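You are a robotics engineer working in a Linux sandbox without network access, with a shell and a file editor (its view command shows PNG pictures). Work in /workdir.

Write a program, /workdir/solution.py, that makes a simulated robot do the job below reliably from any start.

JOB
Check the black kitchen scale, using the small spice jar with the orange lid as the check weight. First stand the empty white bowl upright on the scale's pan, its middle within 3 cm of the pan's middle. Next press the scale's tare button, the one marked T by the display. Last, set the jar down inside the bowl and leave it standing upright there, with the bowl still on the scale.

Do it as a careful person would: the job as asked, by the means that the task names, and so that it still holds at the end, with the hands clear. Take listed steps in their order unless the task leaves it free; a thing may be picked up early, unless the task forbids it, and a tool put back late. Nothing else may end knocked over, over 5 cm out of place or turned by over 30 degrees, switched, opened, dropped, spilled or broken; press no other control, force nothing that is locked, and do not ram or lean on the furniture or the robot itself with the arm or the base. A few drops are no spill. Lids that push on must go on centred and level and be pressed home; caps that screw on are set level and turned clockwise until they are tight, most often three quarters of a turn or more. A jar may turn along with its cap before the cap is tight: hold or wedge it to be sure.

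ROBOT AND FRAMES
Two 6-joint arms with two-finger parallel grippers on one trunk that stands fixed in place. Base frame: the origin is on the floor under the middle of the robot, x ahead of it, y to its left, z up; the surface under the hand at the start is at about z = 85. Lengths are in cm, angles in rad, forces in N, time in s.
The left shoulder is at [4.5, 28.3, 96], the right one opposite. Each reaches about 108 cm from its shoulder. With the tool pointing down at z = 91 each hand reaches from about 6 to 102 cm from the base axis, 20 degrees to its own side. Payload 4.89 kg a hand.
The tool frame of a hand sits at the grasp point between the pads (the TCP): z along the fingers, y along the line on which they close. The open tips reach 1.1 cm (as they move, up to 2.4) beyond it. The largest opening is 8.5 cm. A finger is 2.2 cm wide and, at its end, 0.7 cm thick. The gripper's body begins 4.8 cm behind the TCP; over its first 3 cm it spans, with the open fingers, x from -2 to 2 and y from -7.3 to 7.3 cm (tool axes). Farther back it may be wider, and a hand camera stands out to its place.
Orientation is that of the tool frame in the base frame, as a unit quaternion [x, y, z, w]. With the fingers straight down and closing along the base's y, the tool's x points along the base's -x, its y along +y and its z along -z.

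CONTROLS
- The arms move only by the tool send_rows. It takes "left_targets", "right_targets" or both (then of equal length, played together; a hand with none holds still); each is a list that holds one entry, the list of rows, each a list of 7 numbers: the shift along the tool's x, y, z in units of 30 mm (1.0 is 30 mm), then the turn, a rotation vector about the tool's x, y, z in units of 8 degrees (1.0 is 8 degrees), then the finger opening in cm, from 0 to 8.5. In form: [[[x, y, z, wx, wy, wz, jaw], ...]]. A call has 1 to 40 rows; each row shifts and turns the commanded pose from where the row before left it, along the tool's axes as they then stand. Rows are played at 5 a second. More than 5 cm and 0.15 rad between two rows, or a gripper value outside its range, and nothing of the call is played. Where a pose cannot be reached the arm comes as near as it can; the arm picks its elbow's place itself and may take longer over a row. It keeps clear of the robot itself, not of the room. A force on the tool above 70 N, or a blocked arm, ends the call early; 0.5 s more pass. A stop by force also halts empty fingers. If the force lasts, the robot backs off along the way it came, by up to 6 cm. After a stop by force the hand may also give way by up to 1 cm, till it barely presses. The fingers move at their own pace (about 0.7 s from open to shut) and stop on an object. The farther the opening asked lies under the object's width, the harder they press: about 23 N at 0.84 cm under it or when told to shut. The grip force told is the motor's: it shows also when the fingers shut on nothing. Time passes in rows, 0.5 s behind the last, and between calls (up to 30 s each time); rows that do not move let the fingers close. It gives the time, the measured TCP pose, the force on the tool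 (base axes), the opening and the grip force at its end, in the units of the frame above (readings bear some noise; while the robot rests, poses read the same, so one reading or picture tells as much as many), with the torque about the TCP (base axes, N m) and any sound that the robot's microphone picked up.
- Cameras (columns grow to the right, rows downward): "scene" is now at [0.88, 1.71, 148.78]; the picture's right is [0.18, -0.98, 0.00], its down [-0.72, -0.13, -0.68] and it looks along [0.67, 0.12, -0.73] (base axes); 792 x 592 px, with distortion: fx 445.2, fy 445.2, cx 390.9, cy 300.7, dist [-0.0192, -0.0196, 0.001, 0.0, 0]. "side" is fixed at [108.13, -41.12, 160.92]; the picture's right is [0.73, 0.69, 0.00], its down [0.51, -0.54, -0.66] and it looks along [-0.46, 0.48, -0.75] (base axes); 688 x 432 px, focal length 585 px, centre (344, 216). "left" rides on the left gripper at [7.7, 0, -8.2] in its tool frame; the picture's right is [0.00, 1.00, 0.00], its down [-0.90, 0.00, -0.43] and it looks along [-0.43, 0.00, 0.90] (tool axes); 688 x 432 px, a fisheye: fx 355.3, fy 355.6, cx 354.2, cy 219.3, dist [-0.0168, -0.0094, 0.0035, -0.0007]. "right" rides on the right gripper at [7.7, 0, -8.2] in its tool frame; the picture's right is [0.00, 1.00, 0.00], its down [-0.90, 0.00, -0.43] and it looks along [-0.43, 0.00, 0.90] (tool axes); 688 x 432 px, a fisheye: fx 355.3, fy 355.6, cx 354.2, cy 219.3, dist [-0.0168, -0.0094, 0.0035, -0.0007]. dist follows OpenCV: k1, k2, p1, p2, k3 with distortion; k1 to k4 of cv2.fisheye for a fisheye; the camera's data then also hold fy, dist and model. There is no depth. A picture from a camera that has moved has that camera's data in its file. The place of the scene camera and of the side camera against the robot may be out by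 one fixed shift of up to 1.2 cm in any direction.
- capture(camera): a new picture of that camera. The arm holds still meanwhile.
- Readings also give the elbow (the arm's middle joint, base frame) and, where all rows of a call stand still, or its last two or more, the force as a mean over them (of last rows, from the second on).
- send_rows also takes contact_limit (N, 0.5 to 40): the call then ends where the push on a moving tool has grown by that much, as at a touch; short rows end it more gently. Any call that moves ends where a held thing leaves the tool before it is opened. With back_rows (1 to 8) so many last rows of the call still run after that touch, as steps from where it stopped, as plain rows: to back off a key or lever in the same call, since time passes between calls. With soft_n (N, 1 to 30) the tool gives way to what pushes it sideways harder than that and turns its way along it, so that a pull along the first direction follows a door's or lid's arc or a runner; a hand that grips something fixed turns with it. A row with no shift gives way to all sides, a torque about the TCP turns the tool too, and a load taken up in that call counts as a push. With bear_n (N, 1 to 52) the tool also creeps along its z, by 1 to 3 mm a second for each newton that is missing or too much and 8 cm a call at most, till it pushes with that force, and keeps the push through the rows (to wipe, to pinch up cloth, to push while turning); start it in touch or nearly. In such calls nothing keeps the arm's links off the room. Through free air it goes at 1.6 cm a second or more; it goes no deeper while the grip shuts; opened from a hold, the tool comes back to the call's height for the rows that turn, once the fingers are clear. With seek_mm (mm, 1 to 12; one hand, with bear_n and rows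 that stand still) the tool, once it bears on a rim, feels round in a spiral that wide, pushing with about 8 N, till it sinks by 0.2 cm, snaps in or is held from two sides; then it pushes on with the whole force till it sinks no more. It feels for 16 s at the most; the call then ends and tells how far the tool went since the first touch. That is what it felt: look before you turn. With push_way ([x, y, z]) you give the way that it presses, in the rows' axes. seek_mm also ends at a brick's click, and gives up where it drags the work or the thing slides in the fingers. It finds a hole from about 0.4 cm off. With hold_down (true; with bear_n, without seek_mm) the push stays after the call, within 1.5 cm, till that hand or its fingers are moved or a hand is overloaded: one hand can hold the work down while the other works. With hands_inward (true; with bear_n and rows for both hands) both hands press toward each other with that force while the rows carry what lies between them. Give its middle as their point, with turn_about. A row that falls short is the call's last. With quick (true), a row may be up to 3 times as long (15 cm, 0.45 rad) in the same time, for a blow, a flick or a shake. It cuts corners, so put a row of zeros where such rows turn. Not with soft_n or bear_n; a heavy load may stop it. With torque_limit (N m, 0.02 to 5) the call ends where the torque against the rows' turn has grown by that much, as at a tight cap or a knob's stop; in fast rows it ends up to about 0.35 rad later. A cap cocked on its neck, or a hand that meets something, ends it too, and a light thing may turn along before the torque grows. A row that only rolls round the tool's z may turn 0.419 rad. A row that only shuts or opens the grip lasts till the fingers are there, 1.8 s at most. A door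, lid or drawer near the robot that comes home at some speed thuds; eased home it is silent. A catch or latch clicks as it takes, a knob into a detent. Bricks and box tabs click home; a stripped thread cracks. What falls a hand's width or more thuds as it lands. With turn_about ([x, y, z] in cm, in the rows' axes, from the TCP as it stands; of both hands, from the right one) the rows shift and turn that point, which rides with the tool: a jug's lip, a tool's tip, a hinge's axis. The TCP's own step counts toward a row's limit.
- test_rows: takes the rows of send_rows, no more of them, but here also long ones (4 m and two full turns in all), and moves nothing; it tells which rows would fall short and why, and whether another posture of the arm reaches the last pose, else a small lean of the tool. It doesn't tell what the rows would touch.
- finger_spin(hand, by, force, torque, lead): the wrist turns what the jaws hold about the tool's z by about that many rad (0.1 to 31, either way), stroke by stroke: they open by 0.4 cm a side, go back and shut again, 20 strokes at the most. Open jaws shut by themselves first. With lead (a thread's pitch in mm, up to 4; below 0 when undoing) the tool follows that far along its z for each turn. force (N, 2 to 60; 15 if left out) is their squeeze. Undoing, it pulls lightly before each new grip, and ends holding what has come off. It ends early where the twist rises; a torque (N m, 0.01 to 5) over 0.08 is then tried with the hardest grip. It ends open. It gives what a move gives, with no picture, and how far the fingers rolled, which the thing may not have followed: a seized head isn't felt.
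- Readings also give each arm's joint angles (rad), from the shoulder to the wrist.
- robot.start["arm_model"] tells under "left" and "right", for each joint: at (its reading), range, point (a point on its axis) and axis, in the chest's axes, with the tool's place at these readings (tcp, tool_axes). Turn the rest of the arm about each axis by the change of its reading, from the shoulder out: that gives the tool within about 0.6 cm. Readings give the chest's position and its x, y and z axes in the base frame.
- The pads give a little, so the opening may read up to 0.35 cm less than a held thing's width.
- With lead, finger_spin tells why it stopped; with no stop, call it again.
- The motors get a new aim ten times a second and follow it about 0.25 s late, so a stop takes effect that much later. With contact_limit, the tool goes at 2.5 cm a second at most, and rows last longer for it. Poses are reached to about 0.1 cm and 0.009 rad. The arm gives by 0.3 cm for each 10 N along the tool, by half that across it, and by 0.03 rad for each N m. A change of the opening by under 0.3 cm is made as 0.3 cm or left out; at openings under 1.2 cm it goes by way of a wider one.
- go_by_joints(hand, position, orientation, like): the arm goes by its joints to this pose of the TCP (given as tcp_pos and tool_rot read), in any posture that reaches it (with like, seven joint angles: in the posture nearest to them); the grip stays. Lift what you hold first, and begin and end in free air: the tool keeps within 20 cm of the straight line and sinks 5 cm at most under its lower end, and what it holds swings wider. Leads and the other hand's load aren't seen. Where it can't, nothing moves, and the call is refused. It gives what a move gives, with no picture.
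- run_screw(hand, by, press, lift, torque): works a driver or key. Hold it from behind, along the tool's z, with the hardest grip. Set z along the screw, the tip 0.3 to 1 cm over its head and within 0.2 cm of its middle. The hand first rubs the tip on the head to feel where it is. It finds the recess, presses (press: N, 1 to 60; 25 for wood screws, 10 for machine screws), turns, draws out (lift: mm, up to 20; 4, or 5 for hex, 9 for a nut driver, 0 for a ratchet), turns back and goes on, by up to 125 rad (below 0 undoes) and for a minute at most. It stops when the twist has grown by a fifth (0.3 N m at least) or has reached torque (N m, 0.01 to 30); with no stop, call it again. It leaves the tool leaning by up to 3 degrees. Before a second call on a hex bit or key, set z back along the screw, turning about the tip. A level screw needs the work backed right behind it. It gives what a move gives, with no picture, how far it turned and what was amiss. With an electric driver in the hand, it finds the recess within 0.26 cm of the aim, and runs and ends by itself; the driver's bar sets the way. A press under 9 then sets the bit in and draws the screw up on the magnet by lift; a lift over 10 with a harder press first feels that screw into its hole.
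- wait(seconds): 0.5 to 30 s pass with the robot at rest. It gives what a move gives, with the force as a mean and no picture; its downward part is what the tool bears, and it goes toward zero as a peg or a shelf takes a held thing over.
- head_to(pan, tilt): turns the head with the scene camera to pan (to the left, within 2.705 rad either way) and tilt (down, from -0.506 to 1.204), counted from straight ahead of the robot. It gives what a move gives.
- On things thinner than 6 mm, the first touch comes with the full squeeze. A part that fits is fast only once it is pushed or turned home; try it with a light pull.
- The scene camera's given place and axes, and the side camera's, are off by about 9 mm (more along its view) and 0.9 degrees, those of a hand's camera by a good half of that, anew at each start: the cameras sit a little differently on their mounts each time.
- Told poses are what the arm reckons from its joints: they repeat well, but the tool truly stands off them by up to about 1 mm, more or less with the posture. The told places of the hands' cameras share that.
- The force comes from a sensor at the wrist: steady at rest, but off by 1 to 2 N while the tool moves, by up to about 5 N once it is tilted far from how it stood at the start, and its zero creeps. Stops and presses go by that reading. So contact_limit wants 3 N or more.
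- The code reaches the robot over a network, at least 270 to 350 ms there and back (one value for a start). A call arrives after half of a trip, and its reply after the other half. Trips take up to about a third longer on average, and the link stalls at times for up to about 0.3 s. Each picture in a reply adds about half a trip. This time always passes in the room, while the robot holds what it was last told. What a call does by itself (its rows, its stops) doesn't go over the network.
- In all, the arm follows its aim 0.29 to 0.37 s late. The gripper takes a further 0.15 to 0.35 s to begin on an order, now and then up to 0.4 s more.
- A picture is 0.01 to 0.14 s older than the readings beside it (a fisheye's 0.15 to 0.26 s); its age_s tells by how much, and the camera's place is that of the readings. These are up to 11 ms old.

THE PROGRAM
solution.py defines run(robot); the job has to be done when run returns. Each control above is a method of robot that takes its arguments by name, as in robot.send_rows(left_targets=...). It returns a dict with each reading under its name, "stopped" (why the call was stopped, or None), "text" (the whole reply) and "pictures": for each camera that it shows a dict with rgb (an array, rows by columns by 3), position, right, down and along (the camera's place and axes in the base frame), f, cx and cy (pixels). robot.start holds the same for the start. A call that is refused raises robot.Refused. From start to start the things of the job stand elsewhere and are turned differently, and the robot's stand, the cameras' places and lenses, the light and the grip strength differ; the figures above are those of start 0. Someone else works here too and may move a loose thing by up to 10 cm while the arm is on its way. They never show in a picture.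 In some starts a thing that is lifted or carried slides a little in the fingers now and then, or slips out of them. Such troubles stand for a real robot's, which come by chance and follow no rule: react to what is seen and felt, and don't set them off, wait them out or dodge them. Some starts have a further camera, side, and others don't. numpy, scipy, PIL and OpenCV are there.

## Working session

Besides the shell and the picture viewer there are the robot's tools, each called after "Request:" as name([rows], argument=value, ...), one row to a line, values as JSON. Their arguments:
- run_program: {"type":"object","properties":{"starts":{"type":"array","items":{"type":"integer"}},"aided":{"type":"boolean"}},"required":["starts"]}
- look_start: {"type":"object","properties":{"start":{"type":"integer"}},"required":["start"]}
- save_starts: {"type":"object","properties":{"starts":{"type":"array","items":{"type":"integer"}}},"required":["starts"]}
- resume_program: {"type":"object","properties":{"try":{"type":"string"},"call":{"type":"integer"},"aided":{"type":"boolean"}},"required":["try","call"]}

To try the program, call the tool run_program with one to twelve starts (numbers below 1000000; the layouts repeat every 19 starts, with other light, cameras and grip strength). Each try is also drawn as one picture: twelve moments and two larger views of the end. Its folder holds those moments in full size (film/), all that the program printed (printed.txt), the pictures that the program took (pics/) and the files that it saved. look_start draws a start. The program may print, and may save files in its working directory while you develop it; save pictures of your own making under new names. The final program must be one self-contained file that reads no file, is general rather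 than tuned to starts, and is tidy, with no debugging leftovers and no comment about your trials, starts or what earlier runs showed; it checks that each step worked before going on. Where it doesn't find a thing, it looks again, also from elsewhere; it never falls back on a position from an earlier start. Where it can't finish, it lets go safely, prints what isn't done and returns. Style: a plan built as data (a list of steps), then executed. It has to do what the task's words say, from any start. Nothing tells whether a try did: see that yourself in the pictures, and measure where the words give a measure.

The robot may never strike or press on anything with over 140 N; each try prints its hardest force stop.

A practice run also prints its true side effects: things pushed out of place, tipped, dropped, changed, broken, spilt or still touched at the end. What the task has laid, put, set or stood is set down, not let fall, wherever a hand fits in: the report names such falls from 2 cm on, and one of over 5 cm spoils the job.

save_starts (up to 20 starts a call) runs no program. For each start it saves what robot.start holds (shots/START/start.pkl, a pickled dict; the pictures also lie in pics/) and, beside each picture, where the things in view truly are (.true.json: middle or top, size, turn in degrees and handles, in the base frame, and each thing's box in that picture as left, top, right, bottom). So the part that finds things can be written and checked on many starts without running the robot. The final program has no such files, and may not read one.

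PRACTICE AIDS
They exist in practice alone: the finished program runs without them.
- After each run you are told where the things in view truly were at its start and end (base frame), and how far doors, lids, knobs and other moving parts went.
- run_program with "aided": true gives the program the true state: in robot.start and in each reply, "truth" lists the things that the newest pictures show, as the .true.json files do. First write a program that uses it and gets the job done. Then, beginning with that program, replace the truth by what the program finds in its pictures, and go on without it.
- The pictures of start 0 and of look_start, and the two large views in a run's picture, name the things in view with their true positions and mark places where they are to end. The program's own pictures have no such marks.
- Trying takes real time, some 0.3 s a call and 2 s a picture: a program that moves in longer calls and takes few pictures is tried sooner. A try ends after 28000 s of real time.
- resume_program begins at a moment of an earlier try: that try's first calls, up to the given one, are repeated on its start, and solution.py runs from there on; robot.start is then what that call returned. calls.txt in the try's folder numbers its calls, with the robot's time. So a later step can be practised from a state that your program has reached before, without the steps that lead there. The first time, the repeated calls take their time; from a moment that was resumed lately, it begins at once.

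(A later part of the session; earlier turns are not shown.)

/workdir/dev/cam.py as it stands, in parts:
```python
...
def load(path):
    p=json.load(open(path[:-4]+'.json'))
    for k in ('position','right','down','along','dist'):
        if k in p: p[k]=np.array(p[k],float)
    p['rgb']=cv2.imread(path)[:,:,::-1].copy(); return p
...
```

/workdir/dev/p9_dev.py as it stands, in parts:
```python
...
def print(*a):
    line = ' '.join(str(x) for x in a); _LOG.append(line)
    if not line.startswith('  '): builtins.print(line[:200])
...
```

```bash
cd /workdir/dev; sed -n 1,420p p3_job.py
```

```text
# ---------------------------------------------------------------- the job

TRAVEL_Z = TOP_Z + 18.5
CARRY_Z = PAN_Z + 2.7
CLEARANCE = 3.5
FINGER_TIP = 2.3
RIM_GRIP_RADIUS, RIM_GRIP_HEIGHT = 6.95, 6.1
JAR_GRIP_HEIGHT = 7.0
SHUT = {BOWL: 0.0, JAR: 3.2}
GRIPPED_WIDTH = {BOWL: (0.4, 1.9), JAR: (3.55, 4.9)}
RULED_OUT = 100.0

# A grip as it was made: the thing's foot in the tool frame, and the opening round it and before.
Taken = namedtuple("Taken", "foot opening open_width")


def open_width(body):
    return 4.5 if body.shape is BOWL else 7.5 if body.tilt == 0 else 6.0


def grips(body):
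    """Ways to take hold of a thing, each with what counts against it: the bowl by its wall, a standing
    jar deep between the fingers, a fallen one by the glass or else by the lid."""
    if body.shape is BOWL:
        own = [(Pose.aimed(at_height(RIM_GRIP_RADIUS * heading(angle), RIM_GRIP_HEIGHT), angle - side * np.pi / 2,
                           lean=-side * BOWL_WALL_LEAN), 0.0) for angle in around(24) for side in (1, -1)]
    elif body.tilt == 0:
        own = [(Pose.aimed(JAR_GRIP_HEIGHT * UP, yaw, pitch), 15 * pitch) for yaw in around(24) for pitch in (0.0, 0.3)]
    else:
        own = [(Pose.aimed(height * UP, bearing(body.axis) + turn, pitch).backed(1.2 if height == JAR.mark else 0.7),
                4 * abs(pitch) + abs(height - 6.0))
               for turn, pitch, height in product((0.0, np.pi), np.linspace(-1.4, 1.4, 15),
                                                  (2.5, 4.0, 5.5, JAR_GRIP_HEIGHT, JAR.mark))
               if height >= JAR_GRIP_HEIGHT or abs(pitch) > 0.7]
    poses = [(pose.moved(body.frame, np.zeros(3), body.foot), against) for pose, against in own]
    return [(pose, against) for pose, against in poses if np.linalg.norm(pose.tilt) < 1.05]


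def standing(hand, body, foot, yaw):
    """The pose at this yaw of a hand that holds a body, with the body upright and its foot at a place."""
    level = hand.moved(body.frame.T, body.foot, foot)
    return level.moved(spin(UP, yaw - level.yaw), foot, foot)


def crowding(gap, wanted, least):
    return 8 * max(0.0, 1 - gap / wanted) ** 2 + (RULED_OUT if gap < least else 0.0)


class Job:
    """What is known of the things, and the actions and checks that the plan is made of."""

    def __init__(self, robot):
        self.robot = robot
        self.arms = [Arm(robot, hand) for hand in ("left", "right")]
        self.ready = []
        self.arm = None
        self.scale = None
        self.known = {}
        self.held = self.taken = None
        self.pick_places = []
        self.set_down, self.measured = set(), set()
        self.presses, self.tared, self.withdrawn = 0, False, False

    # Room and reach

    @property
    def pan(self):
        return at_height(on_scale(self.scale, PAN), PAN_Z)

    @property
    def bowl_floor(self):
        return self.known[BOWL].foot + BOWL_FLOOR * UP

    def floor_z(self, places, margin=0.0):
        return np.where(off_scale(self.scale, places) < margin, PAN_Z, TOP_Z)

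    def support_z(self, body):
        """The height of what lies under a thing."""
        if body.shape is JAR and BOWL in self.known and distance(body.middle, self.bowl_floor) < BOWL.radius - 2:
            return self.bowl_floor[2]
        return float(self.floor_z(body.middle))

    def obstacles(self, without=None):
        """Points on the things that stand about, other than one."""
        return np.vstack([body.surface for shape, body in self.known.items() if shape is not without]
                         + [at_height(on_scale(self.scale, OUTLINE), TOP_Z)])

    @property
    def back(self):
        return at_height(heading(self.scale[2] + np.pi / 2), 0.0)

    def wall_gap(self, spheres):
        """A wall may stand close behind the scale, or behind what stands farther back."""
        wall = max([self.pan @ self.back + 16.0]
                   + [body.middle @ self.back + body.shape.radius + 1 for body in self.known.values()])
        return float(np.min(wall - spheres[:, :3] @ self.back - spheres[:, 3]))

    def cost(self, arm, pose, opening=8.5, without=None):
        """How awkward a pose is, for the arm's joints and for the room it leaves."""
        joints, spheres = arm.spheres(pose, opening)
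        if joints is None:
            return np.inf
        centres, radii = spheres[:, :3], spheres[:, 3]
        strain = 40 * max(0.0, 0.7 - joints[2]) ** 2 + 0.15 * joints[5] ** 2 + 8 * max(0.0, abs(joints[5]) - 2.3)
        return (strain + crowding(self.wall_gap(spheres), 6.0, 1.0)
                + crowding(np.min(cdist(centres, self.obstacles(without)).min(1) - radii), 3.5, 0.2)
                + crowding(np.min(centres[:, 2] - radii - self.floor_z(centres, radii)), 1.0, 0.0))

    def choose(self, choices, what, change=6.0):
        """Takes the cheapest of (cost, arm, ...), where a change of arms costs extra; gives its other parts."""
        choices = [choice for choice in choices if choice[0] < RULED_OUT]
        if not choices:
            raise Trouble(f"there is no room or reach to {what}")
        _, arm, *rest = min(choices, key=lambda choice: choice[0] + (0.0 if choice[1] is self.arm else change))
        self.use(arm)
        return rest

    def travel(self, arm, goal, z=TRAVEL_Z):
        """Goes to a pose by a way that stays above height z and off the wall."""
        start, end = arm.pose.at_least(z), arm.unwound(goal).at_least(z)
        gap = min(self.wall_gap(arm.spheres(start.towards(end, share))[1]) for share in np.linspace(0.1, 0.9, 9))
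        detour = [pose.shifted((gap - 3.0) * self.back) for pose in (start, end) if gap < 1.0]
        arm.move(start, *detour, end, goal)

    def park(self, arm):
        outward = np.sign(arm.base[1])
        places = at_height(arm.base[:2] + 36 * heading(outward * np.array([0.15, -0.15, -0.45])), TOP_Z + 32)
        poses = [Pose.aimed(place, arm.facing(place)) for place in places]
        self.travel(arm, min(poses, key=lambda p: self.cost(arm, p) + 0.05 * abs(p.position[1] - outward * 50)))

    def use(self, arm):
        """Makes an arm the working one, with the other out of its way."""
        if arm is not self.arm:
            self.park(next(other for other in self.arms if other is not arm))
            self.arm = arm

    # Looking

    def look(self, target, turn=0.0, span=27.0, unlike=None, arms=None):
        """A hand camera picture of a point, with the wrist near this turn, and not from where another was taken."""
        choices = []
        for arm, aside, pitch in product(arms or self.ready, (0, -0.45, 0.45, -0.9, 0.9, -1.4, 1.4, -2.1, 2.1),
                                         (0.0, 0.25, 0.5)):
            pose = arm.viewpoint(target, arm.facing(target) + turn + aside, pitch, span).at_least(TRAVEL_Z)
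            apart = distance(pose.position + pose.axes @ arm.camera_place, unlike.position) if unlike else np.inf
            choices.append((self.cost(arm, pose) + 5 * abs(aside) + 8 * pitch + 3 * max(0.0, 8 - apart), arm, pose))
        pose, = self.choose(choices, "look from above", change=20.0)
        self.arm.jaw = 8.5
        self.travel(self.arm, pose)
        return self.arm.view()

    def spot(self, shape, view, centre, reach):
        """A thing as one picture shows it, upright or else fallen; over 0.7 is the score of a likely find."""
        if shape is FRUIT:
            return spot_fruit(view, centre, reach)
        spot = spot_bowl if shape is BOWL else spot_jar
        upright = [Body(shape, at_height(centre, z)) for z in (TOP_Z, PAN_Z + (BOWL_FLOOR if shape is JAR else 0.0))]
        found = spot(view, upright, reach, ROUGHLY)
        if found.score > 0.85:
            return found
        tilts = ((0.22, 7.7), (0.45, 7.7)) if shape is BOWL else ((1.57, 2.2), (1.57, 4.5), (1.1, 8.5))
        fallen = [Body.marked(shape, at_height(centre, TOP_Z + z), axis) for tilt, z in tilts for axis in leaning(tilt, 8)]
        other = spot(view, fallen, reach, ROUGHLY)
        return other if other.score > found.score + 0.08 else found

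    def note(self, shapes, views):
        """Takes the best find of the scale, if it is not known, and of each of these things."""
        if self.scale is None:
            found = best_of(spot_scale(view, (60.0, 0.0), 80) for view in views)
            if found.score < 0.55:
                return
            self.scale = found.pose
        for shape in shapes:
            found = best_of(self.spot(shape, view, self.scale, 42) for view in views)
            if found.score > (0.55 if shape is FRUIT else 0.7):
                self.known[shape] = found.pose

    def picture_from(self, camera):
        return View(self.robot.capture(camera=camera)["pictures"][camera])

    def overviews(self):
        """Fresh pictures of the whole top from one place after another."""
        far_cameras = [name for name in self.robot.start["pictures"] if name not in ("left", "right")]
        yield [self.picture_from(name) for name in far_cameras] + [arm.view() for arm in self.arms]
        if self.ready:
            for offset, turn in (((0, -8), 0.0), ((-16, -20), 0.6), ((16, -20), -0.6), ((-16, 2), 0.0), ((16, 2), 0.0)):
                with suppress(Trouble):
                    yield [self.look(at_height(on_scale(self.scale, offset), TOP_Z), turn, span=40.0)]
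            self.park(self.arm)
        for pan in (0.6, -0.6, 0.0):
            self.robot.head_to(pan=pan, tilt=0.85)
            yield [self.picture_from("scene")]
        if not self.ready:
            for arm in self.arms:
                here = arm.pose
                drawn_in = here.shifted(6 * unit(at_height(arm.base - here.position, 0.0))).at_least(TOP_Z + 36)
                for turn in (0.8, -0.8, 0.0):
                    arm.move(drawn_in._replace(yaw=here.yaw + turn))
                    yield [arm.view()]

    def search(self, *shapes):
        """Looks about until the scale and these things are found."""
        for views in self.overviews():
            self.note([shape for shape in shapes if shape not in self.known], views)
            if self.scale is not None and all(shape in self.known for shape in shapes):
                return
        missing = ["scale"] if self.scale is None else [shape.name for shape in shapes if shape not in self.known]
        raise Trouble("the " + " and the ".join(missing) + " cannot be found")

    def follow_scale(self, view):
        """Keeps the scale's pose up to date where a picture shows enough of it; tells whether it does."""
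        found = fit_scale(view, self.scale)
        if found.score < 0.5:
            other = spot_scale(view, self.scale, 13)
            same_way = abs(wrap(other.pose[2] - self.scale[2])) < 1.2
            found = other if same_way and other.score > max(0.55, found.score + 0.2) else found
        if found.score > 0.4:
            self.scale = found.pose
        return found.score > 0.4

    def follow(self, shape, view):
        """Keeps the place of a thing that may have been pushed up to date; tells whether a picture shows it."""
        body = self.known[shape]
        seen = (spot_bowl if shape is BOWL else spot_jar)(view, [body], 13, AS_GUESSED)
        if seen.score > 0.55:
            self.known[shape] = body.shifted(at_height(seen.pose.mark - body.mark, 0.0))
        return seen.score > 0.55

    def locate(self, shape):
        """Measures a thing's pose from close by, in two pictures from different sides."""
        self.measured.discard(shape)
        span = 27.0 if shape is BOWL else 23.0
        for attempt, turn in enumerate((0.5, -0.8, 0.5, 1.4, -1.5, 0.0)):
            if attempt == 2:
                del self.known[shape]
                self.search(shape)
            first = self.look(self.known[shape].mark, turn, span)
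            self.note([FRUIT], [first])
            found = self.spot(shape, first, self.known[shape].mark, 18)
            if found.score < 0.65:
                continue
            self.known[shape] = found.pose
            views = [first, self.look(found.pose.mark, turn - np.copysign(1.1, turn), span, unlike=first)]
            found = fit_bowl(views, found.pose, FREELY) if shape is BOWL else self.measure_jar(views, found.pose)
            if found.score > 0.5:
                self.known[shape] = self.at_rest(found.pose)
                self.measured.add(shape)
                return views
        raise Trouble(f"the {shape.name} cannot be made out from close by")

    def measure_jar(self, views, guess):
        """The pose that best fits the pictures and rests on something; a lid's outline leaves several to try."""
        def fitted(axis):
            jar, score = fit_jar(views, Body.marked(JAR, guess.mark, axis), FREELY)
            if jar is None:
                return NOTHING
            jar = with_glass(views, jar)
            return Found(jar, score - 0.05 * max(0.0, abs(jar.surface[:, 2].min() - self.support_z(jar)) - 0.8))

        found = fitted(guess.axis)
        if found.score > 0.75 and found.pose.tilt < 0.14:
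            return found
        return best_of([found, *map(fitted, [UP, *leaning(0.6, 6), *leaning(1.4, 6)])])

    def at_rest(self, body):
        """A measured pose, made exact where the thing stands upright or lies flat."""
        support = self.support_z(body)
        if body.tilt < (0.14 if body.shape is BOWL else 0.2):
            return Body(body.shape, at_height(body.mark, support))
        if body.shape is JAR and abs(body.axis[2]) < 0.2 and abs(body.mark[2] - JAR.radius - support) < 0.8:
            return Body.marked(JAR, at_height(body.mark, support + JAR.radius), unit(at_height(body.axis, 0.0)))
        return body

    def calibrate(self, arm):
        """Measures a hand's camera against the bare scale, seen with the hand turned; tells whether that worked."""
        pictures, scales = [], []
        for turn, span in ((1.0, 30), (-1.0, 27), (0.0, 33), (1.7, 27), (-1.7, 30), (0.5, 27), (-0.5, 33)):
            view = self.look(at_height(self.scale, PAN_Z), turn, span, arms=[arm])
            found = spot_scale(view, self.scale, 14)
            if found.score < 0.5:
                continue
            if scales and (distance(found.pose, scales[-1]) > 3.0 or abs(wrap(found.pose[2] - scales[-1][2])) > 0.1):
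                pictures, scales = [], []
            pictures.append(view.picture)
            scales.append(found.pose)
            if not self.ready:
                self.scale = found.pose
            if len(pictures) >= 3:
                mount, scale, misfit = fit_mount(pictures, scales)
                if misfit < 0.02 * len(pictures):
                    arm.mount, self.scale = mount, scale
                    return True
        return False

    # Taking, carrying and setting down

    def plan_carry(self, shape, goals):
        """Chooses an arm; gives its grip, the best of the goals (place, what counts against it) and its yaw there."""
        body, choices = self.known[shape], []
        turns = np.radians(range(-105, 106, 15) if shape is BOWL else range(-180, 180, 30))

        def cost(arm, pose):
            there, before = (self.cost(arm, p, open_width(body), shape) for p in (pose, pose.backed(8)))
            return there + before * (0.5 if before < RULED_OUT else 1.0)

        def carries(arm, grip, take_cost):
            start = arm.unwound(grip.moved(body.frame.T, grip.position, grip.position)).yaw
            puts = [(arm.unwound(standing(grip, body, goal, start + turn)), goal, against)
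                    for goal, against in goals for turn in turns]
            return min(((take_cost + against + cost(arm, put) + abs(put.yaw - start), arm, grip, goal, put.yaw)
                        for put, goal, against in puts), key=itemgetter(0))

        for arm in self.ready:
            takes = sorted(((cost(arm, grip) + against, grip) for grip, against in grips(body)), key=itemgetter(0))
            for take_cost, grip in takes[:40]:
                if take_cost < min([RULED_OUT] + [choice[0] - 0.5 for choice in choices if choice[1] is arm]):
                    choices.append(carries(arm, grip, take_cost))
        return self.choose(choices, f"carry the {shape.name}")

    def take(self, shape, goals):
        """Grips a thing, watching on the way in that it stays put; gives its goal and the hand's yaw there."""
        grip, goal, yaw = self.plan_carry(shape, goals)
        arm = self.arm
        self.measured.discard(shape)
        self.set_down.discard(shape)
        arm.jaw = open_width(self.known[shape])
        self.travel(arm, grip.backed(9))
        for back in (4.5, 0.0):
            grip = grip.shifted(self.watch(shape))
            if arm.feel(grip.backed(back)):
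                raise Trouble(f"a finger touched something on the way to the {shape.name}")
        if shape is JAR and self.known[JAR].tilt == 0 and np.linalg.norm(self.watch(JAR)) > 0.7:
            raise Trouble("the jar is not between the fingers")
        arm.grip(SHUT[shape])
        least, most = GRIPPED_WIDTH[shape]
        if not (arm.gripping and least < arm.opening < most):
            arm.grip(open_width(self.known[shape]))
            raise Trouble(f"the fingers did not close on the {shape.name}")
        body, hand = self.known[shape], arm.pose
        if shape is JAR:
            across = hand.axes[:, 1]
            body = body.shifted(across * ((hand.position - body.middle) @ across))
        self.pick_places.append(body.middle)
        self.held = body.moved(hand.axes.T, hand.position, np.zeros(3))
        self.taken = Taken(self.held.foot, arm.opening, open_width(body))
        return goal, yaw

    def watch(self, shape):
        """How far a thing is now from where it was thought to be; it must still be about there."""
        before = self.known[shape]
        if not self.follow(shape, self.arm.view()):
            raise Trouble(f"the {shape.name} is not where it was")
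        shift = self.known[shape].mark - before.mark
        if np.linalg.norm(shift) > 1.3:
            raise Trouble(f"the {shape.name} has been moved")
        return shift

    @property
    def carried(self):
        hand = self.arm.pose
        return self.held.moved(hand.axes, np.zeros(3), hand.position)

    def route(self, body, goal, yaw):
        """The way of a thing's foot and the hand's yaw, as level legs of rows (x, y, z, yaw): low, and
        higher only from where something has to be cleared."""
        shape, hand = body.shape, self.arm.pose
        start = body.foot if body.tilt < 0.5 else hand.position
        first_yaw = self.arm.unwound(hand.moved(body.frame.T, body.foot, body.foot)).yaw
        way = np.linspace((*start[:2], CARRY_Z, first_yaw), (*goal[:2], CARRY_Z, yaw),
                          int(max(distance(start, goal), 7 * abs(yaw - first_yaw))) + 2)
        points = self.obstacles(shape)
        spans = cdist(way[:, :2], points[:, :2])
        ends = np.minimum(spans[0], spans[-1])
        near = spans < np.minimum(shape.radius + 1.5, np.where(ends > shape.radius - 0.5, ends - 0.2, np.inf))
        if body.tilt >= 0.5:
            near[0] |= spans[0] < shape.height - 2
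        if shape is BOWL:
            near &= spans[0] > shape.radius - 0.5
        needed = np.maximum.accumulate(np.max(np.where(near, points[:, 2] + CLEARANCE, 0.0), 1))
        low = np.count_nonzero(needed[1:] <= CARRY_Z)
        legs = [way[part[0]:part[-1] + 2] for part in np.array_split(np.arange(low), low // 16 + 1) if len(part)]
        return legs + ([way[low:] + (0, 0, needed[-1] - CARRY_Z, 0)] if needed[-1] > CARRY_Z else [])

    def check_hold(self):
        """Feels and looks how the thing sits in the fingers, and where its goal is; tells whether it is held well."""
        arm, body = self.arm, self.carried
        self.known[body.shape] = body
        if not arm.gripping:
            raise Trouble(f"the {body.shape.name} slipped out of the fingers")
        view, hand = arm.view(), arm.pose
        seen = held_bowl(view, body, hand.position, hand.axes) if body.shape is BOWL else held_jar(view, body)
        if seen.score > 0.45 and np.linalg.norm(seen.pose.foot - body.foot) > 0.4:
            body = self.known[body.shape] = seen.pose
            self.held = body.moved(hand.axes.T, hand.position, np.zeros(3))
        if body.shape is BOWL:
            self.follow_scale(view)
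            return arm.opening > 0.75 and body.tilt < 0.25
        if distance(body.foot, self.bowl_floor) < 3.0:
            self.follow(BOWL, view)
        slid = np.linalg.norm(self.held.foot - self.taken.foot)
        return slid < 2.8 if seen.score > 0.45 else arm.opening > self.taken.opening - 0.2

    def lead(self, leg, force):
        """Moves the held thing upright along a leg; gently, where a force is given at which to stop."""
        arm, body = self.arm, self.carried
        poses = [standing(arm.pose, body, row[:3], row[3]) for row in leg]
        if arm.feel(*poses, force=force) if force else arm.send(arm.rows(poses, 1.5)):
            self.check_hold()
            raise Trouble(f"the {body.shape.name} met something on its way")

    def carry(self, goal, yaw, fussy=True):
        """Takes the held thing to above a place, checking the hold after each leg."""
        arm, body = self.arm, self.carried
        legs = self.route(body, goal, yaw)
        lift = legs[0][:1]
        if body.tilt > 0.1:
            rise = max(0.0, lift[0, 2] - 1.0 - body.surface[:, 2].min())
            if arm.feel(arm.pose.shifted(rise * UP), force=10.0):
                raise Trouble(f"the {body.shape.name} does not come free")
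```

```bash
cd /workdir/dev; sed -n '421,$p' p3_job.py; cat p9_dev.py; cat mkd.sh
```

```text
        for leg, force in [(lift, 8.0)] + [(leg, 5.0 if leg[0, 2] == CARRY_Z else None) for leg in legs]:
            self.lead(leg, force)
            if not self.check_hold() and fussy:
                raise Trouble(f"the {body.shape.name} has slid too far in the fingers")

    def lower(self, goal):
        """Lowers the held thing onto a place until it bears there, and lets go of it."""
        arm, shape = self.arm, self.held.shape
        self.lead([np.array([*goal[:2], max(self.carried.foot[2], goal[2] + 1.0), arm.pose.yaw])], 5.0)
        down = standing(arm.pose, self.carried, goal, arm.pose.yaw)
        touched = arm.feel(down.shifted(1.0 * UP)) or arm.feel(down.shifted(-2.0 * UP), step=0.15)
        if not arm.gripping or self.carried.foot[2] > goal[2] + 1.5:
            self.check_hold()
        if not touched or self.carried.foot[2] > goal[2] + 2.0:
            raise Trouble(f"the {shape.name} did not come down where it should")
        self.known[shape] = Body(shape, at_height(self.carried.middle, goal[2]))
        self.release()

    def release(self):
        arm, self.held = self.arm, None
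        if arm.gripping and self.taken:
            arm.grip(self.taken.open_width)
        if arm.pose.position[2] < TRAVEL_Z - 1:
            arm.move(arm.pose.backed(7), step=1.2)

    def free_places(self, shape, near):
        """A few clear places on the top, between where things have stood, each with what counts against it."""
        points, stood = self.obstacles(shape), self.pick_places + [near]
        places = np.vstack([np.linspace(a[:2], b[:2], 12) for a in stood for b in stood + [self.scale]])
        gaps = np.minimum(cdist(places, points[:, :2]).min(1), off_scale(self.scale, places)) - shape.radius
        against = np.linalg.norm(places - near[:2], axis=1) + 2 * np.maximum(0.0, 3 - gaps)
        chosen = []
        for i in np.argsort(against):
            if gaps[i] > (0.8 if shape is JAR else -1.5) and all(distance(places[i], p) > 6 for p, _ in chosen):
                chosen.append((at_height(places[i], TOP_Z), against[i]))
        return chosen[:4]

    def put_down(self):
        """Stands what is held on the nearest safe place."""
        body = self.carried
        places = self.free_places(body.shape, body.middle)
        if body.shape is BOWL or self.bowl_on_pan() and self.tared:
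            home = self.pan if body.shape is BOWL else self.bowl_floor
            places.append((home, distance(home, body.middle)))
        goal = min(places, key=itemgetter(1))[0]
        if distance(goal, body.foot) > 1.5 or body.tilt > 0.3:
            self.carry(goal, self.arm.pose.yaw, fussy=False)
        self.lower(goal)

    def let_go(self):
        """Gets the working hand free and clear after something went wrong."""
        failures = (Trouble, ValueError, self.robot.Refused)
        for _ in range(2):
            if self.held and self.arm.gripping:
                with suppress(*failures):
                    self.put_down()
        if self.arm:
            with suppress(*failures):
                if self.held and self.arm.gripping:
                    self.arm.feel(self.arm.pose.shifted(-16 * UP), step=0.3)
                self.release()

    # The steps

    def find_scale(self):
        if not self.known:
            self.note([BOWL, JAR, FRUIT], [View(picture) for picture in self.robot.start["pictures"].values()])
        if self.scale is None:
            self.search()

    def scale_found(self):
        return self.scale is not None

    def measure_cameras(self):
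        """Readies each arm that reaches the pan, last the one nearer to the bowl."""
        bowl = self.known[BOWL].foot if BOWL in self.known else self.scale
        over = self.pan + 12 * UP
        for arm in sorted(self.arms, key=lambda arm: -distance(arm.base, bowl)):
            with suppress(Trouble):
                poses = [Pose.aimed(over, arm.facing(over), pitch) for pitch in (0.0, 0.3)]
                if any(self.cost(arm, pose) < np.inf for pose in poses) and self.calibrate(arm):
                    self.ready.append(arm)
        if not self.ready:
            if self.arm:
                self.park(self.arm)
            self.scale, self.known = None, {}
            self.search()

    def cameras_measured(self):
        return bool(self.ready)

    def find_things(self):
        self.search(BOWL, JAR)

    def things_found(self):
        return BOWL in self.known and JAR in self.known

    def clear_jar_away(self):
        self.locate(JAR)
        if not self.jar_out_of_the_way():
            goal, yaw = self.take(JAR, self.free_places(JAR, self.known[JAR].middle))
            self.carry(goal, yaw)
            self.lower(goal)

    def jar_out_of_the_way(self):
        """The jar may be on the scale or in the bowl only once the bowl is in place and tared."""
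        jar = self.known[JAR]
        return (not self.pick_places or self.bowl_on_pan() and self.tared
                or off_scale(self.scale, jar.surface).min() > -0.5
                and distance(jar.middle, self.bowl_floor) > BOWL.radius - 2)

    def place_bowl(self):
        self.locate(BOWL)
        goal, yaw = self.take(BOWL, [(self.pan, 0.0)])
        self.tared = False
        self.carry(goal, yaw)
        if distance(goal, self.pan) > 1.0:
            self.carry(self.pan, yaw)
        self.lower(self.pan)
        self.set_down.add(BOWL)
        for view in self.locate(BOWL):
            self.follow_scale(view)

    def bowl_on_pan(self):
        bowl = self.known[BOWL]
        return BOWL in self.set_down and bowl.tilt == 0 and bowl.foot[2] == PAN_Z and distance(bowl.foot, self.pan) < 2.3

    def plan_press(self):
        """Chooses an arm; gives the pose in which its shut fingers touch the tare button."""
        button = at_height(on_scale(self.scale, BUTTON), BUTTON_Z + FINGER_TIP)
        poses = [(Pose.aimed(button, bearing(self.pan - button) + turn), 2 * abs(turn)) for turn in around(24)]
        return self.choose([(self.cost(arm, pose, 0.0) + self.cost(arm, pose.shifted(8 * UP), 0.0) / 2 + against,
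                             arm, pose) for arm in self.ready for pose, against in poses], "press the tare button")[0]

    def display_shows_zero(self):
        """Whether the display shows zero; None where it cannot be read from any side."""
        for turn in (0.3, -0.5, 1.0, -1.1):
            target = at_height(on_scale(self.scale, (1.5, -7.0)), PAN_Z)
            view = self.look(target, wrap(self.scale[2] + np.pi / 2 - self.arm.facing(target)) + turn)
            width = display_text_width(view, self.scale) if self.follow_scale(view) else None
            if width is not None:
                return width < 3.5
        return None

    def press_tare(self):
        self.plan_press()
        self.display_shows_zero()
        pose, before = self.plan_press(), self.scale
        arm = self.arm
        arm.grip(0.0)
        self.travel(arm, pose.shifted(8 * UP), TRAVEL_Z - 4)
        self.follow_scale(arm.view())
        if distance(on_scale(before, BUTTON), on_scale(self.scale, BUTTON)) > 0.8:
            raise Trouble("the scale is not where it was")
        if arm.feel(pose.shifted(1.0 * UP), force=5.0):
            raise Trouble("a finger touched something on the way to the button")
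        arm.feel(pose.shifted(-2.0 * UP), force=min(12.0 + 9.0 * self.presses, 40.0), step=0.15)
        self.presses += 1
        clicked = arm.heard("click")
        arm.move(pose.shifted(9 * UP), step=1.5)
        zero = self.display_shows_zero()
        self.tared = clicked if zero is None else zero

    def scale_tared(self):
        return self.tared

    def place_jar(self):
        if BOWL not in self.measured:
            self.locate(BOWL)
            if not self.bowl_on_pan():
                return
        self.locate(JAR)
        if self.jar_in_bowl():
            return
        goals = [(self.bowl_floor, 0.0)]
        if self.known[JAR].tilt > 0:
            goals += [(place, 3 + 0.3 * against) for place, against in self.free_places(JAR, self.known[JAR].middle)]
        goal, yaw = self.take(JAR, goals)
        self.measured.discard(BOWL)
        self.carry(goal, yaw)
        if goal[2] == TOP_Z:
            return self.lower(goal)
        if not self.bowl_on_pan():
            raise Trouble("the bowl has left the pan's middle")
        self.lower(self.bowl_floor)
        self.set_down.add(JAR)
        self.locate(BOWL)
        self.locate(JAR)

    def jar_in_bowl(self):
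        jar = self.known[JAR]
        return (JAR in self.set_down and self.measured >= {BOWL, JAR} and jar.tilt == 0
                and distance(jar.foot, self.bowl_floor) < 1.5)

    def withdraw(self):
        self.park(self.arm)
        self.withdrawn = True

    def hands_clear(self):
        return self.withdrawn


Step = namedtuple("Step", "name act done tries")

PLAN = [
    Step("find the scale", Job.find_scale, Job.scale_found, 3),
    Step("measure the hand cameras", Job.measure_cameras, Job.cameras_measured, 3),
    Step("find the bowl and the jar", Job.find_things, Job.things_found, 4),
    Step("keep the jar off the scale until the tare", Job.clear_jar_away, Job.jar_out_of_the_way, 5),
    Step("stand the bowl on the pan", Job.place_bowl, Job.bowl_on_pan, 10),
    Step("press the tare button", Job.press_tare, Job.scale_tared, 7),
    Step("stand the jar in the bowl", Job.place_jar, Job.jar_in_bowl, 10),
    Step("take the hands away", Job.withdraw, Job.hands_clear, 2),
]


def run(robot):
    """Always works on the first step of the plan whose result does not hold."""
    job, tries = Job(robot), Counter()
    while True:
        step = next((step for step in PLAN if not step.done(job)), None)
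        if step is None:
            print("Done.")
            return
        if tries[step] == step.tries:
            break
        tries[step] += 1
        try:
            step.act(job)
        except (Trouble, ValueError, robot.Refused) as trouble:
            print(f"{step.name}: {trouble}")
            job.let_go()
    if job.arm and job.scale_found():
        with suppress(Trouble, robot.Refused):
            job.withdraw()
    print(f"Not done: {step.name}, and what follows it.")

# ---- practice-only tracing
_run = run
import builtins, pickle, traceback
_LOG = []; _REC = []; _CAPS = []
def print(*a):
    line = ' '.join(str(x) for x in a); _LOG.append(line)
    if not line.startswith('  '): builtins.print(line[:200])
_T = {}
class _Proxy:
    def __init__(s, robot):
        s._r = robot; s.start = robot.start; s.Refused = robot.Refused; s.n = 0; s._truth(robot.start)
    def _truth(s, r):
        for o in r.get('truth') or []:
            if 'centre' in o: _T[o['name']] = o
    def __getattr__(s, name):
        f = getattr(s._r, name)
        def call(**kw):
            r = f(**kw); s.n += 1; s._truth(r)
            if name == 'send_rows':
                h = 'left' if 'left_targets' in kw else 'right'
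                heard = [l for l in r['text'].split('\n') if l.startswith('heard')]
                print('  #%d t%.1f %s n%d cl%s' % (s.n, r['time_s'], h[0], len(kw[h + '_targets'][0]), kw.get('contact_limit', '')), r[h + '_tcp_pos'], 'F', r[h + '_force'], 'op', r[h + '_opening'], r[h + '_grasp_force'], heard or '', (r['stopped'] or '')[:70])
            elif name == 'capture':
                J = _J[0] if _J else None
                _CAPS.append(r['pictures'][kw['camera']])
                _REC.append(dict(kind='cap', n=s.n, cam=kw['camera'], truth=dict(_T), scale=J and J.scale, known=J and {k.name: (b.foot, b.axis) for k, b in J.known.items()}, held=J and J.held and J.held.shape.name,
                                 mount=J and {a.hand: a.mount for a in J.arms}, pose=J and {a.hand: tuple(a.pose) for a in J.arms}, jaw=J and {a.hand: a.opening for a in J.arms}))
                print('  #%d cap' % s.n, kw['camera'], *['%s%s/%d' % (k[0], _T[k]['centre'], _T[k]['tilt']) for k in ('cereal bowl', 'spice jar') if any(o['name'] == k for o in r.get('truth') or [])])
            return r
        return call
_N = {'bowl': 'cereal bowl', 'jar': 'spice jar'}
def _show(f):
    if f.pose is None: return 'nothing'
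    if not isinstance(f.pose, Body): return '%s score %.2f' % (np.round(f.pose, 2), f.score)
    b = f.pose; t = _T.get(_N[b.shape.name])
    return 'mid %s tilt %.0f score %.2f' % (np.round(b.middle, 1), np.degrees(b.tilt), f.score) + (' err %.2f' % np.linalg.norm(b.foot + b.axis * (5.0 if b.shape is JAR else 3.4) - t['centre']) if t else '')
def _wrap(name, show, when=lambda *a: True):
    f = globals()[name]
    def g(*a, **k):
        r = f(*a, **k)
        if when(*a): print('    ' + name, show(r))
        return r
    globals()[name] = g
_wrap('fit_mount', lambda r: [np.round(x, 3) for x in r]); _wrap('display_text_width', str)
for _n in ('spot_scale', 'spot_bowl', 'spot_jar', 'held_bowl', 'held_jar'): _wrap(_n, _show)
for _n in ('fit_bowl', 'fit_jar'): _wrap(_n, _show, lambda views, *a: len(views) > 1)
_ch = Job.choose
def _c(self, choices, what, **k):
    r = _ch(self, choices, what, **k)
    if not what.startswith('look'):
        print('    plan', what, self.arm.hand, *[np.round(np.hstack(x), 2) if isinstance(x, tuple) else np.round(x, 2) for x in r], 'costs', [round(float(min([c[0] for c in choices if c[1] is a] + [999])), 1) for a in self.arms])
    return r
Job.choose = _c
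_hold = Job.check_hold
def _h(self):
    before = self.held; r = _hold(self)
    if self.held is not before: print('slid: %s by %s, tilt now %.0f' % (before.shape.name, np.round(self.held.foot - before.foot, 1), np.degrees(self.carried.tilt)))
    return r
Job.check_hold = _h
_J = []
_ji = Job.__init__
def _j(self, robot):
    _ji(self, robot); _J.append(self)
Job.__init__ = _j
def run(robot):
    np.set_printoptions(suppress=True, linewidth=200, legacy='1.25')
    del _LOG[:], _REC[:], _CAPS[:], _J[:]; _T.clear()
    try:
        _run(_Proxy(robot))
    except Exception:
        _LOG.append(traceback.format_exc()); raise
    finally:
        open('trace.txt', 'w').write('\n'.join(_LOG) + '\n'); pickle.dump(_REC, open('rec.pkl', 'wb'))
cd /workdir/dev; python3 -c "import sys; open('x_tmp.py','w').write(open('x_drop.py').read() % sys.argv[1])" "$1"; sh mk.sh x_tmp.py
```

```bash
cd /workdir; ls runs | tail -30; cat dev/x_drop.py; grep -v "^  #.*cap" runs/012_start41/trace.txt | tail -120 | cut -c1-220
```

```text
007_start21
007_start22
007_start23
007_start24
008_start17
008_start25
009_start26
009_start27
009_start28
009_start29
009_start30
009_start31
009_start32
009_start33
009_start34
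009_start35
009_start36
009_start37
010_start37
010_start38
011_start39
011_start40
011_start41
011_start42
011_start43
011_start44
012_start39
012_start40
012_start41
012_start43

# ---- practice-only: let a thing go on purpose, to exercise the recovery
_SC = %s
_carry = Job.carry
def _drop(self, goal, yaw, fussy=True):
    rng = np.random.default_rng(int(abs(sum(self.robot.start['left_tcp_pos']) * 1000 + self.robot.start['pictures']['scene']['f'] * 1000)))
    name, shape, dist, z, tilt = _SC[rng.integers(len(_SC))]
    if not getattr(self, '_dropped', False) and self.held.shape.name == shape:
        self._dropped = True
        arm, body = self.arm, self.carried
        dist, z = rng.uniform(*dist), rng.uniform(*z)
        d = unit(at_height(body.foot - goal, 0.0))
        foot = at_height(goal + d * min(dist, distance(goal, body.foot)), z)
        self.lead([np.append(p, arm.pose.yaw) for p in (at_height(body.foot, z), foot)], None)
        a = rng.uniform(*tilt) * rng.choice([-1, 1])
        if a: arm.move(arm.pose.moved(spin(arm.pose.axes[:, 1], a), arm.pose.position, arm.pose.position))
        print('DROP', name, 'dist %%.1f z %%.1f tilt %%.2f' %% (dist, z, a))
        arm.grip(arm.opening + (1.0 if shape == 'jar' else 2.0)); arm.grip(SHUT[body.shape])
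        if not self.check_hold(): raise Trouble('slid')
    return _carry(self, goal, yaw, fussy)
Job.carry = _drop
    spot_jar mid [60.7 13.2 90. ] tilt 0 score 0.60 err 5.21
    spot_jar mid [63.3 16.  91.6] tilt 64 score 0.91 err 4.47
    spot_jar mid [55.4 20.9 89.2] tilt 0 score 0.46 err 8.58
    spot_jar mid [63.2 16.7 86.7] tilt 89 score 0.92 err 0.75
    spot_jar mid [90.9  8.  93.3] tilt 0 score 0.36 err 30.02
    spot_jar mid [66.8 29.5 92.6] tilt 64 score 0.48 err 13.96
  #80 t174.1 r n16 cl [58.99, 15.9, 103.5] F [0.6, -0.2, -0.4] op 8.52 0.1  
    spot_jar mid [66.9 25.3 92.7] tilt 0 score 0.40 err 10.62
    spot_jar mid [62.6 17.  87.2] tilt 88 score 0.95 err 0.14
  #82 t177.9 r n10 cl [58.44, 16.03, 103.46] F [0.3, 0.4, 0.1] op 8.52 0.1  
    fit_jar mid [62.6 17.2 87. ] tilt 89 score 0.95 err 0.30
    fit_jar mid [58.6 16.3 83. ] tilt 0 score 0.56 err 6.24
    fit_jar mid [60.1 15.6 83.5] tilt 24 score 0.58 err 4.99
    fit_jar mid [59.5 17.5 83. ] tilt 20 score 0.54 err 5.54
    fit_jar mid [58.9 18.1 83.4] tilt 27 score 0.57 err 5.64
    fit_jar mid [55.4 15.6 84.7] tilt 52 score 0.68 err 8.19
    fit_jar mid [55.4 15.6 84.7] tilt 52 score 0.67 err 8.19
    fit_jar mid [60.1 15.6 83.5] tilt 24 score 0.58 err 4.99
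    fit_jar mid [62.6 17.2 87. ] tilt 89 score 0.95 err 0.30
    fit_jar mid [62.6 17.2 87. ] tilt 89 score 0.95 err 0.30
    fit_jar mid [58.8 18.4 83.7] tilt 32 score 0.58 err 5.63
    fit_jar mid [54.5 15.3 87.2] tilt 92 score 0.91 err 8.75
    fit_jar mid [54.5 15.3 87.2] tilt 92 score 0.91 err 8.75
    fit_jar mid [60.  15.6 83.4] tilt 23 score 0.58 err 5.05
    plan carry the jar right [57.87 16.1  88.16  0.23  0.13 -0.56  0.  ] [80.21 13.08 87.6 ] -1.34 costs [10.2, 9.8]
  #84 t192.3 r n11 cl [53.14, 15.05, 95.77] F [-0.6, 0.6, 0.2] op 6.04 0.2  
    spot_jar mid [62.5 17.2 87.2] tilt 90 score 0.92 err 0.28
  #86 t195.7 r n9 cl4.0 [55.37, 15.44, 91.99] F [-0.8, 0.6, 0.5] op 6.04 0.0  
    spot_jar mid [62.5 17.2 87.1] tilt 90 score 0.92 err 0.25
  #88 t199.2 r n10 cl4.0 [57.79, 16.0, 88.13] F [-0.5, 0.6, 1.3] op 6.04 0.2  
  #89 t201.9 r n3 cl [57.77, 16.01, 88.14] F [-0.8, 0.8, 1.2] op 3.93 34.2  
  #90 t204.3 r n7 cl10.0 [57.77, 15.99, 91.61] F [-0.3, 0.3, -0.8] op 3.93 33.8  
  #91 t212.4 r n35 cl8.0 [57.21, 15.11, 96.97] F [0.7, 0.0, -1.6] op 3.93 34.4  
    held_jar mid [58.4 15.5 91.3] tilt 26 score 0.79 err 0.66
slid: jar by [-0.4  0.   0.7], tilt now 26
  #93 t214.2 r n40 cl5.0 [57.21, 15.12, 96.97] F [0.7, -0.2, -1.5] op 3.93 34.3  
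  #94 t218.2 r n15 cl5.0 [60.3, 15.87, 98.55] F [0.9, 0.3, -1.4] op 3.93 33.6  
    held_jar mid [61.4 16.6 93.1] tilt 26 score 0.79 err 0.50
  #96 t219.9 r n35 cl [60.69, 15.76, 98.84] F [0.5, 0.4, -1.8] op 3.93 33.8  
    held_jar mid [61.7 16.5 93. ] tilt 25 score 0.71 err 0.78
  #98 t221.7 r n40 cl5.0 [60.77, 15.63, 98.87] F [1.0, 0.3, -1.5] op 3.93 34.2  
  #99 t222.9 r n3 cl5.0 [60.85, 15.52, 98.83] F [0.8, 0.4, -1.4] op 3.93 33.4  
  #100 t224.1 r n40 cl4.0 [60.96, 15.39, 98.81] F [1.1, 0.5, -1.5] op 3.93 34.4  
  #101 t225.3 r n2 cl4.0 [61.0, 15.32, 98.88] F [0.4, 0.6, -1.0] op 3.93 33.8  
  #102 t226.9 r n40 cl4.0 [61.14, 15.18, 98.79] F [0.5, 0.4, -1.2] op 3.93 34.0  
  #103 t228.6 r n40 cl4.0 [61.26, 15.09, 98.73] F [1.0, 0.6, -1.4] op 3.93 34.6  
  #104 t230.2 r n40 cl4.0 [61.41, 14.91, 98.67] F [0.4, 0.7, -1.4] op 3.93 33.9  
  #105 t231.9 r n19 cl4.0 [61.54, 14.73, 98.66] F [0.1, 0.9, -1.3] op 3.93 33.3  
stand the jar in the bowl: the jar did not come down where it should
  #106 t233.6 r n3 cl10.0 [61.36, 14.61, 99.74] F [0.5, 0.6, -1.6] op 3.93 34.3  
  #107 t234.8 r n11 cl8.0 [61.37, 14.63, 99.67] F [0.8, 0.4, -1.3] op 3.93 33.5  
    held_jar mid [62.4 15.4 94.4] tilt 25 score 0.75 err 0.30
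slid: jar by [ 0.2  0.1 -0.3], tilt now 25
  #109 t236.6 r n17 cl5.0 [61.37, 14.63, 99.67] F [1.0, 0.3, -1.4] op 3.93 33.9  
    held_jar mid [62.4 15.4 94.7] tilt 24 score 0.92 err 0.23
  #111 t238.4 r n10 cl5.0 [61.38, 14.52, 99.66] F [0.8, 0.6, -1.3] op 3.93 33.6  
  #112 t239.6 r n10 cl4.0 [61.35, 14.5, 99.62] F [0.6, 0.6, -1.5] op 3.93 33.1  
  #113 t248.8 r n40 cl4.0 [60.4, 13.43, 95.82] F [0.6, 0.9, -0.8] op 3.93 33.3  
  #114 t250.8 r n5 cl4.0 [60.32, 13.36, 95.54] F [0.6, 0.5, -0.5] op 3.93 34.2  
  #115 t252.0 r n7 cl5.0 [60.29, 13.28, 95.54] F [0.5, 0.8, 0.1] op 3.93 33.5  
  #116 t253.4 r n7 cl4.0 [60.33, 13.29, 95.54] F [0.6, 0.2, -0.4] op 3.93 33.7  stopped in row 2 (right hand): the force on the tool changed by as muc
  #117 t255.6 r n3 cl [60.33, 13.28, 95.54] F [0.7, 0.6, -0.4] op 6.0 0.1  
  #118 t256.9 r n6 cl [60.33, 13.28, 95.54] F [0.7, 0.5, -0.5] op 6.0 0.1  
  #119 t258.1 r n6 cl [60.43, 13.15, 95.79] F [0.3, 0.7, -0.4] op 6.0 0.1  
  #120 t260.1 r n19 cl [60.42, 13.04, 96.59] F [0.8, 0.3, -0.6] op 8.48 0.0  
stand the jar in the bowl: the right hand did not get where it was sent
  #121 t261.3 r n6 cl [60.47, 12.92, 96.77] F [0.6, 0.3, -0.5] op 8.48 0.0  
  #122 t262.7 r n19 cl [60.31, 12.92, 97.83] F [0.2, 0.2, -0.7] op 8.48 0.2  
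stand the jar in the bowl: the right hand did not get where it was sent
  #123 t263.9 r n6 cl [60.43, 12.8, 98.05] F [0.2, 0.4, -0.7] op 8.48 0.1  
  #124 t265.3 r n18 cl [60.33, 12.69, 98.85] F [0.3, 0.4, -0.5] op 8.48 0.0  
stand the jar in the bowl: the right hand did not get where it was sent
  #125 t266.5 r n6 cl [60.36, 12.57, 99.08] F [0.6, 0.5, -0.7] op 8.48 0.1  
  #126 t268.0 r n18 cl [60.24, 12.46, 100.15] F [0.4, 0.3, -0.6] op 8.48 0.0  
stand the jar in the bowl: the right hand did not get where it was sent
  #127 t269.2 r n6 cl [60.3, 12.33, 100.29] F [0.9, 0.4, -0.5] op 8.48 0.1  
  #128 t270.6 r n18 cl [60.21, 12.26, 101.05] F [0.3, 0.6, -0.6] op 8.48 0.0  
stand the jar in the bowl: the right hand did not get where it was sent
  #129 t271.8 r n6 cl [60.29, 12.13, 101.21] F [0.2, 0.7, -0.3] op 8.48 0.2  
  #130 t273.1 r n17 cl [60.16, 12.03, 102.27] F [0.4, 0.6, -0.5] op 8.48 0.1  
stand the jar in the bowl: the right hand did not get where it was sent
  #131 t274.4 r n6 cl [60.24, 11.9, 102.45] F [0.4, 0.2, -0.5] op 8.48 0.1  
  #132 t278.9 r n17 cl [77.19, 8.34, 109.96] F [-0.4, 0.8, -0.4] op 8.48 0.0  
    spot_bowl mid [80.3 13.2 90. ] tilt 2 score 0.93 err 0.18
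  #134 t283.3 r n13 cl [70.75, 14.01, 107.85] F [-0.8, -0.2, 0.5] op 8.48 0.1  
    fit_bowl mid [80.2 13.1 90.2] tilt 1 score 0.93 err 0.11
  #136 t287.9 r n15 cl [60.61, 13.81, 107.97] F [0.5, -0.2, -0.4] op 8.48 0.0  
    spot_jar mid [61.8 13.9 90.6] tilt 0 score 0.96 err 0.57
  #138 t291.6 r n10 cl [61.74, 13.83, 108.3] F [-0.5, 0.2, -0.3] op 8.48 0.0  
    fit_jar mid [61.9 14.2 90.1] tilt 0 score 0.88 err 0.11
    plan carry the jar right [61.91 14.15 92.    0.52  0.15 -0.26 -0.  ] [80.15 13.06 87.6 ] 0.52 costs [3.0, 5.5]
  #140 t298.2 r n8 cl [59.53, 12.82, 100.63] F [-0.3, 0.6, 0.7] op 7.48 0.0  
    spot_jar mid [61.9 14.1 90.2] tilt 0 score 0.95 err 0.11
  #142 t301.8 r n10 cl4.0 [60.75, 13.45, 96.34] F [-0.4, 0.6, 0.3] op 7.48 0.0  
    spot_jar mid [61.9 14.1 90.1] tilt 0 score 0.95 err 0.08
  #144 t305.3 r n10 cl4.0 [61.93, 14.11, 92.02] F [-0.4, 0.3, 0.5] op 7.48 0.0  
    spot_jar mid [61.8 14.1 90.1] tilt 0 score 0.95 err 0.16
  #146 t308.1 r n3 cl [61.92, 14.11, 92.02] F [-0.4, 0.3, 0.7] op 4.23 40.1  
  #147 t310.9 r n9 cl8.0 [61.91, 14.11, 96.53] F [-0.1, 0.9, -1.1] op 4.23 40.1  
    held_jar mid [61.8 14.1 94.7] tilt 0 score 0.93 err 0.19
  #149 t315.5 r n15 cl5.0 [68.71, 13.77, 96.54] F [-0.9, 0.7, -0.7] op 4.23 40.2  
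    held_jar mid [68.6 13.7 94.6] tilt 0 score 0.94 err 0.17
  #151 t320.5 r n17 cl [80.23, 13.04, 103.97] F [-0.7, 0.5, -0.5] op 4.17 38.0  
    held_jar mid [ 80.2  13.  101.8] tilt 0 score 0.91 err 0.14
    spot_bowl mid [80.2 13.1 90.2] tilt 0 score 0.72 err 0.08
  #153 t322.3 r n1 cl5.0 [80.24, 13.14, 104.02] F [-0.6, 0.1, -1.0] op 4.17 38.0  
  #154 t326.7 r n17 cl4.0 [80.27, 13.16, 95.54] F [-0.5, 0.7, -0.2] op 4.17 38.2  
  #155 t328.4 r n20 cl4.0 [80.27, 13.16, 95.51] F [-0.1, 0.9, 1.1] op 4.17 38.3  stopped in row 4 (right hand): the force on the tool changed by as muc
  #156 t330.6 r n3 cl [80.27, 13.16, 95.51] F [-0.4, 0.6, 0.6] op 7.48 0.1  
  #157 t332.9 r n6 cl [78.43, 12.03, 102.25] F [-0.1, 0.3, 0.1] op 7.48 0.1  
  #158 t335.4 r n7 cl [77.25, 8.24, 109.91] F [-0.3, 0.5, 0.5] op 8.48 0.0  
    spot_bowl mid [80.3 13.2 90. ] tilt 2 score 0.89 err 0.17
  #160 t339.8 r n13 cl [70.75, 14.01, 107.89] F [-0.5, -0.3, 0.5] op 8.48 0.1  
    fit_bowl mid [80.2 13.1 90.1] tilt 1 score 0.87 err 0.10
  #162 t344.3 r n14 cl [76.69, 7.61, 108.86] F [-0.8, 1.1, 0.5] op 8.48 0.1  
    spot_jar mid [80.1 12.9 93.1] tilt 0 score 0.93 err 0.58
  #164 t348.9 r n14 cl [73.61, 13.44, 109.15] F [-0.4, 0.1, 0.1] op 8.48 0.0  
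    fit_jar mid [80.3 13.2 92.7] tilt 0 score 0.89 err 0.14
  #166 t355.3 r n24 cl [41.44, -47.24, 117.28] F [-0.1, 0.1, -0.3] op 8.48 0.1  
Done.
```

```bash
cd /workdir; ls runs/012_start41 runs/012_start41/film; sed -n 88,100p runs/012_start41/calls.txt | cut -c1-400; python3 - <<'E'
import pickle,numpy as np
np.set_printoptions(suppress=True,precision=2,linewidth=200)
r=pickle.load(open('/workdir/runs/012_start41/rec.pkl','rb'))
for x in r:
    if 84<x['n']<135: print(x['n'],x['pose']['right'])
s=pickle.load(open('/workdir/shots/0/start.pkl','rb'))
print(s['arm_model']['right'])
print(s['text'][:1500] if 'text' in s else s.keys())
E
```

```text
runs/012_start41:
calls.txt
film
film.png
pics
printed.txt
rec.pkl
solution.py
trace.txt

runs/012_start41/film:
00_0s.png
01_27s.png
02_51s.png
03_70s.png
04_92s.png
05_114s.png
06_146s.png
07_168s.png
08_204s.png
09_249s.png
10_315s.png
11_355s.png
88 199.2 s send_rows
89 201.9 s send_rows
90 204.3 s send_rows
91 212.4 s send_rows
92 212.7 s capture
93 214.2 s send_rows
94 218.2 s send_rows
95 218.5 s capture
96 219.9 s send_rows
97 220.2 s capture
98 221.7 s send_rows
99 222.9 s send_rows
100 224.1 s send_rows
85 (array([53.14, 15.05, 95.77]), np.float64(0.2298328667203262), array([ 0.14, -0.56,  0.  ]))
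87 (array([55.37, 15.44, 91.99]), np.float64(0.23190366199822876), array([ 0.13, -0.55,  0.  ]))
92 (array([57.21, 15.11, 96.97]), np.float64(0.22475441143580022), array([-0.1 ,  0.54, -0.  ]))
95 (array([60.3 , 15.87, 98.55]), np.float64(0.020876068522264424), array([ 0.13,  0.56, -0.  ]))
97 (array([60.69, 15.76, 98.84]), np.float64(-0.006276130026237503), array([0.14, 0.58, 0.  ]))
108 (array([61.37, 14.63, 99.67]), np.float64(-0.014674789054603954), array([0.16, 0.59, 0.  ]))
110 (array([61.37, 14.63, 99.67]), np.float64(-0.014674789054603954), array([0.16, 0.59, 0.  ]))
133 (array([ 77.19,   8.34, 109.96]), np.float64(0.991295005053052), array([ 0.21, -0.13,  0.  ]))
{'at': [0.11397, 0.19303, 0.0, 1.5139, 1.70676, 1.57045, 0.11345], 'range': [[-2.96706, 2.96706], [-1.65806, 1.95477], [0.0, 0.0], [0.03491, 2.86234], [-1.15192, 4.76475], [-2.96706, 2.96706], [-3.05433, 3.05433]], 'point': [[6.0, -42.0, 0.0], [4.43, -28.29, 0.0], [4.43, -28.29, 0.0], [14.02, -40.38, 41.71], [52.61, -35.96, 36.39], [51.16, -23.34, 36.39], [61.1, -22.2, 26.38]], 'axis': [[0.0, 0.0, 1.0], [-0.1137, 0.9935, 0.0], [0.0, 0.0, 0.0], [-0.1137, 0.9935, 0.0], [0.1137, -0.9935, 0.0], [-0.9935, -0.1137, 0.0003], [-0.0004, 0.0003, -1.0]], 'slides': [False, False, False, False, False, False, False], 'tcp': [61.09, -22.2, 12.18], 'tool_axes': [[-1.0, -0.0005, 0.0004], [-0.0005, 1.0, 0.0003], [-0.0004, 0.0003, -1.0]]}
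time_s: 0.0
left_tcp_pos: [60.4, 22.58, 109.71]
left_tool_rot: [0.0, 1.0, 0.0, 0.0]
left_force: [0.0, 0.0, 0.0]
left_torque: [0.0, 0.0, 0.0]
left_opening: 8.52
left_grasp_force: 0.0
left_joint angles: [0.108, 0.169, 0.0, 1.503, 1.672, 1.571, 0.108]
left_elbow: [12.98, 40.49, 137.9]
right_tcp_pos: [61.09, -22.17, 108.18]
right_tool_rot: [0.0, 1.0, 0.0, 0.0]
right_force: [0.0, 0.0, 0.0]
right_torque: [0.0, 0.0, 0.0]
right_opening: 8.52
right_grasp_force: 0.2
right_joint angles: [0.113, 0.194, 0.0, 1.513, 1.707, 1.571, 0.113]
right_elbow: [14.01, -40.4, 137.71]
chest position: [0.01, 0.01, 96.01]
chest axes: [[1.0, 0.0002, 0.0], [-0.0002, 1.0, 0.0], [0.0, 0.0, 1.0]]
head pan, tilt: [0.178, 0.824]
```

```bash
cd /workdir; cat dev/p0_head.py dev/p1_vision.py dev/p2_arm.py > solution.py; cat >> solution.py <<'E'
def run(robot):
    np.set_printoptions(suppress=True,precision=2,linewidth=200)
    r = robot.wait(seconds=0.5)
    print(r['text'])
    r = robot.test_rows(right_targets=[[[0,0,-1,0,0,0,3.2]]*3])
    print({k:v for k,v in r.items() if k!='pictures'})
    r = robot.send_rows(right_targets=[[[0,0,-1,0,0,0,3.2]]*3])
    print(r['text'])
E
```

```text
(no output)
```

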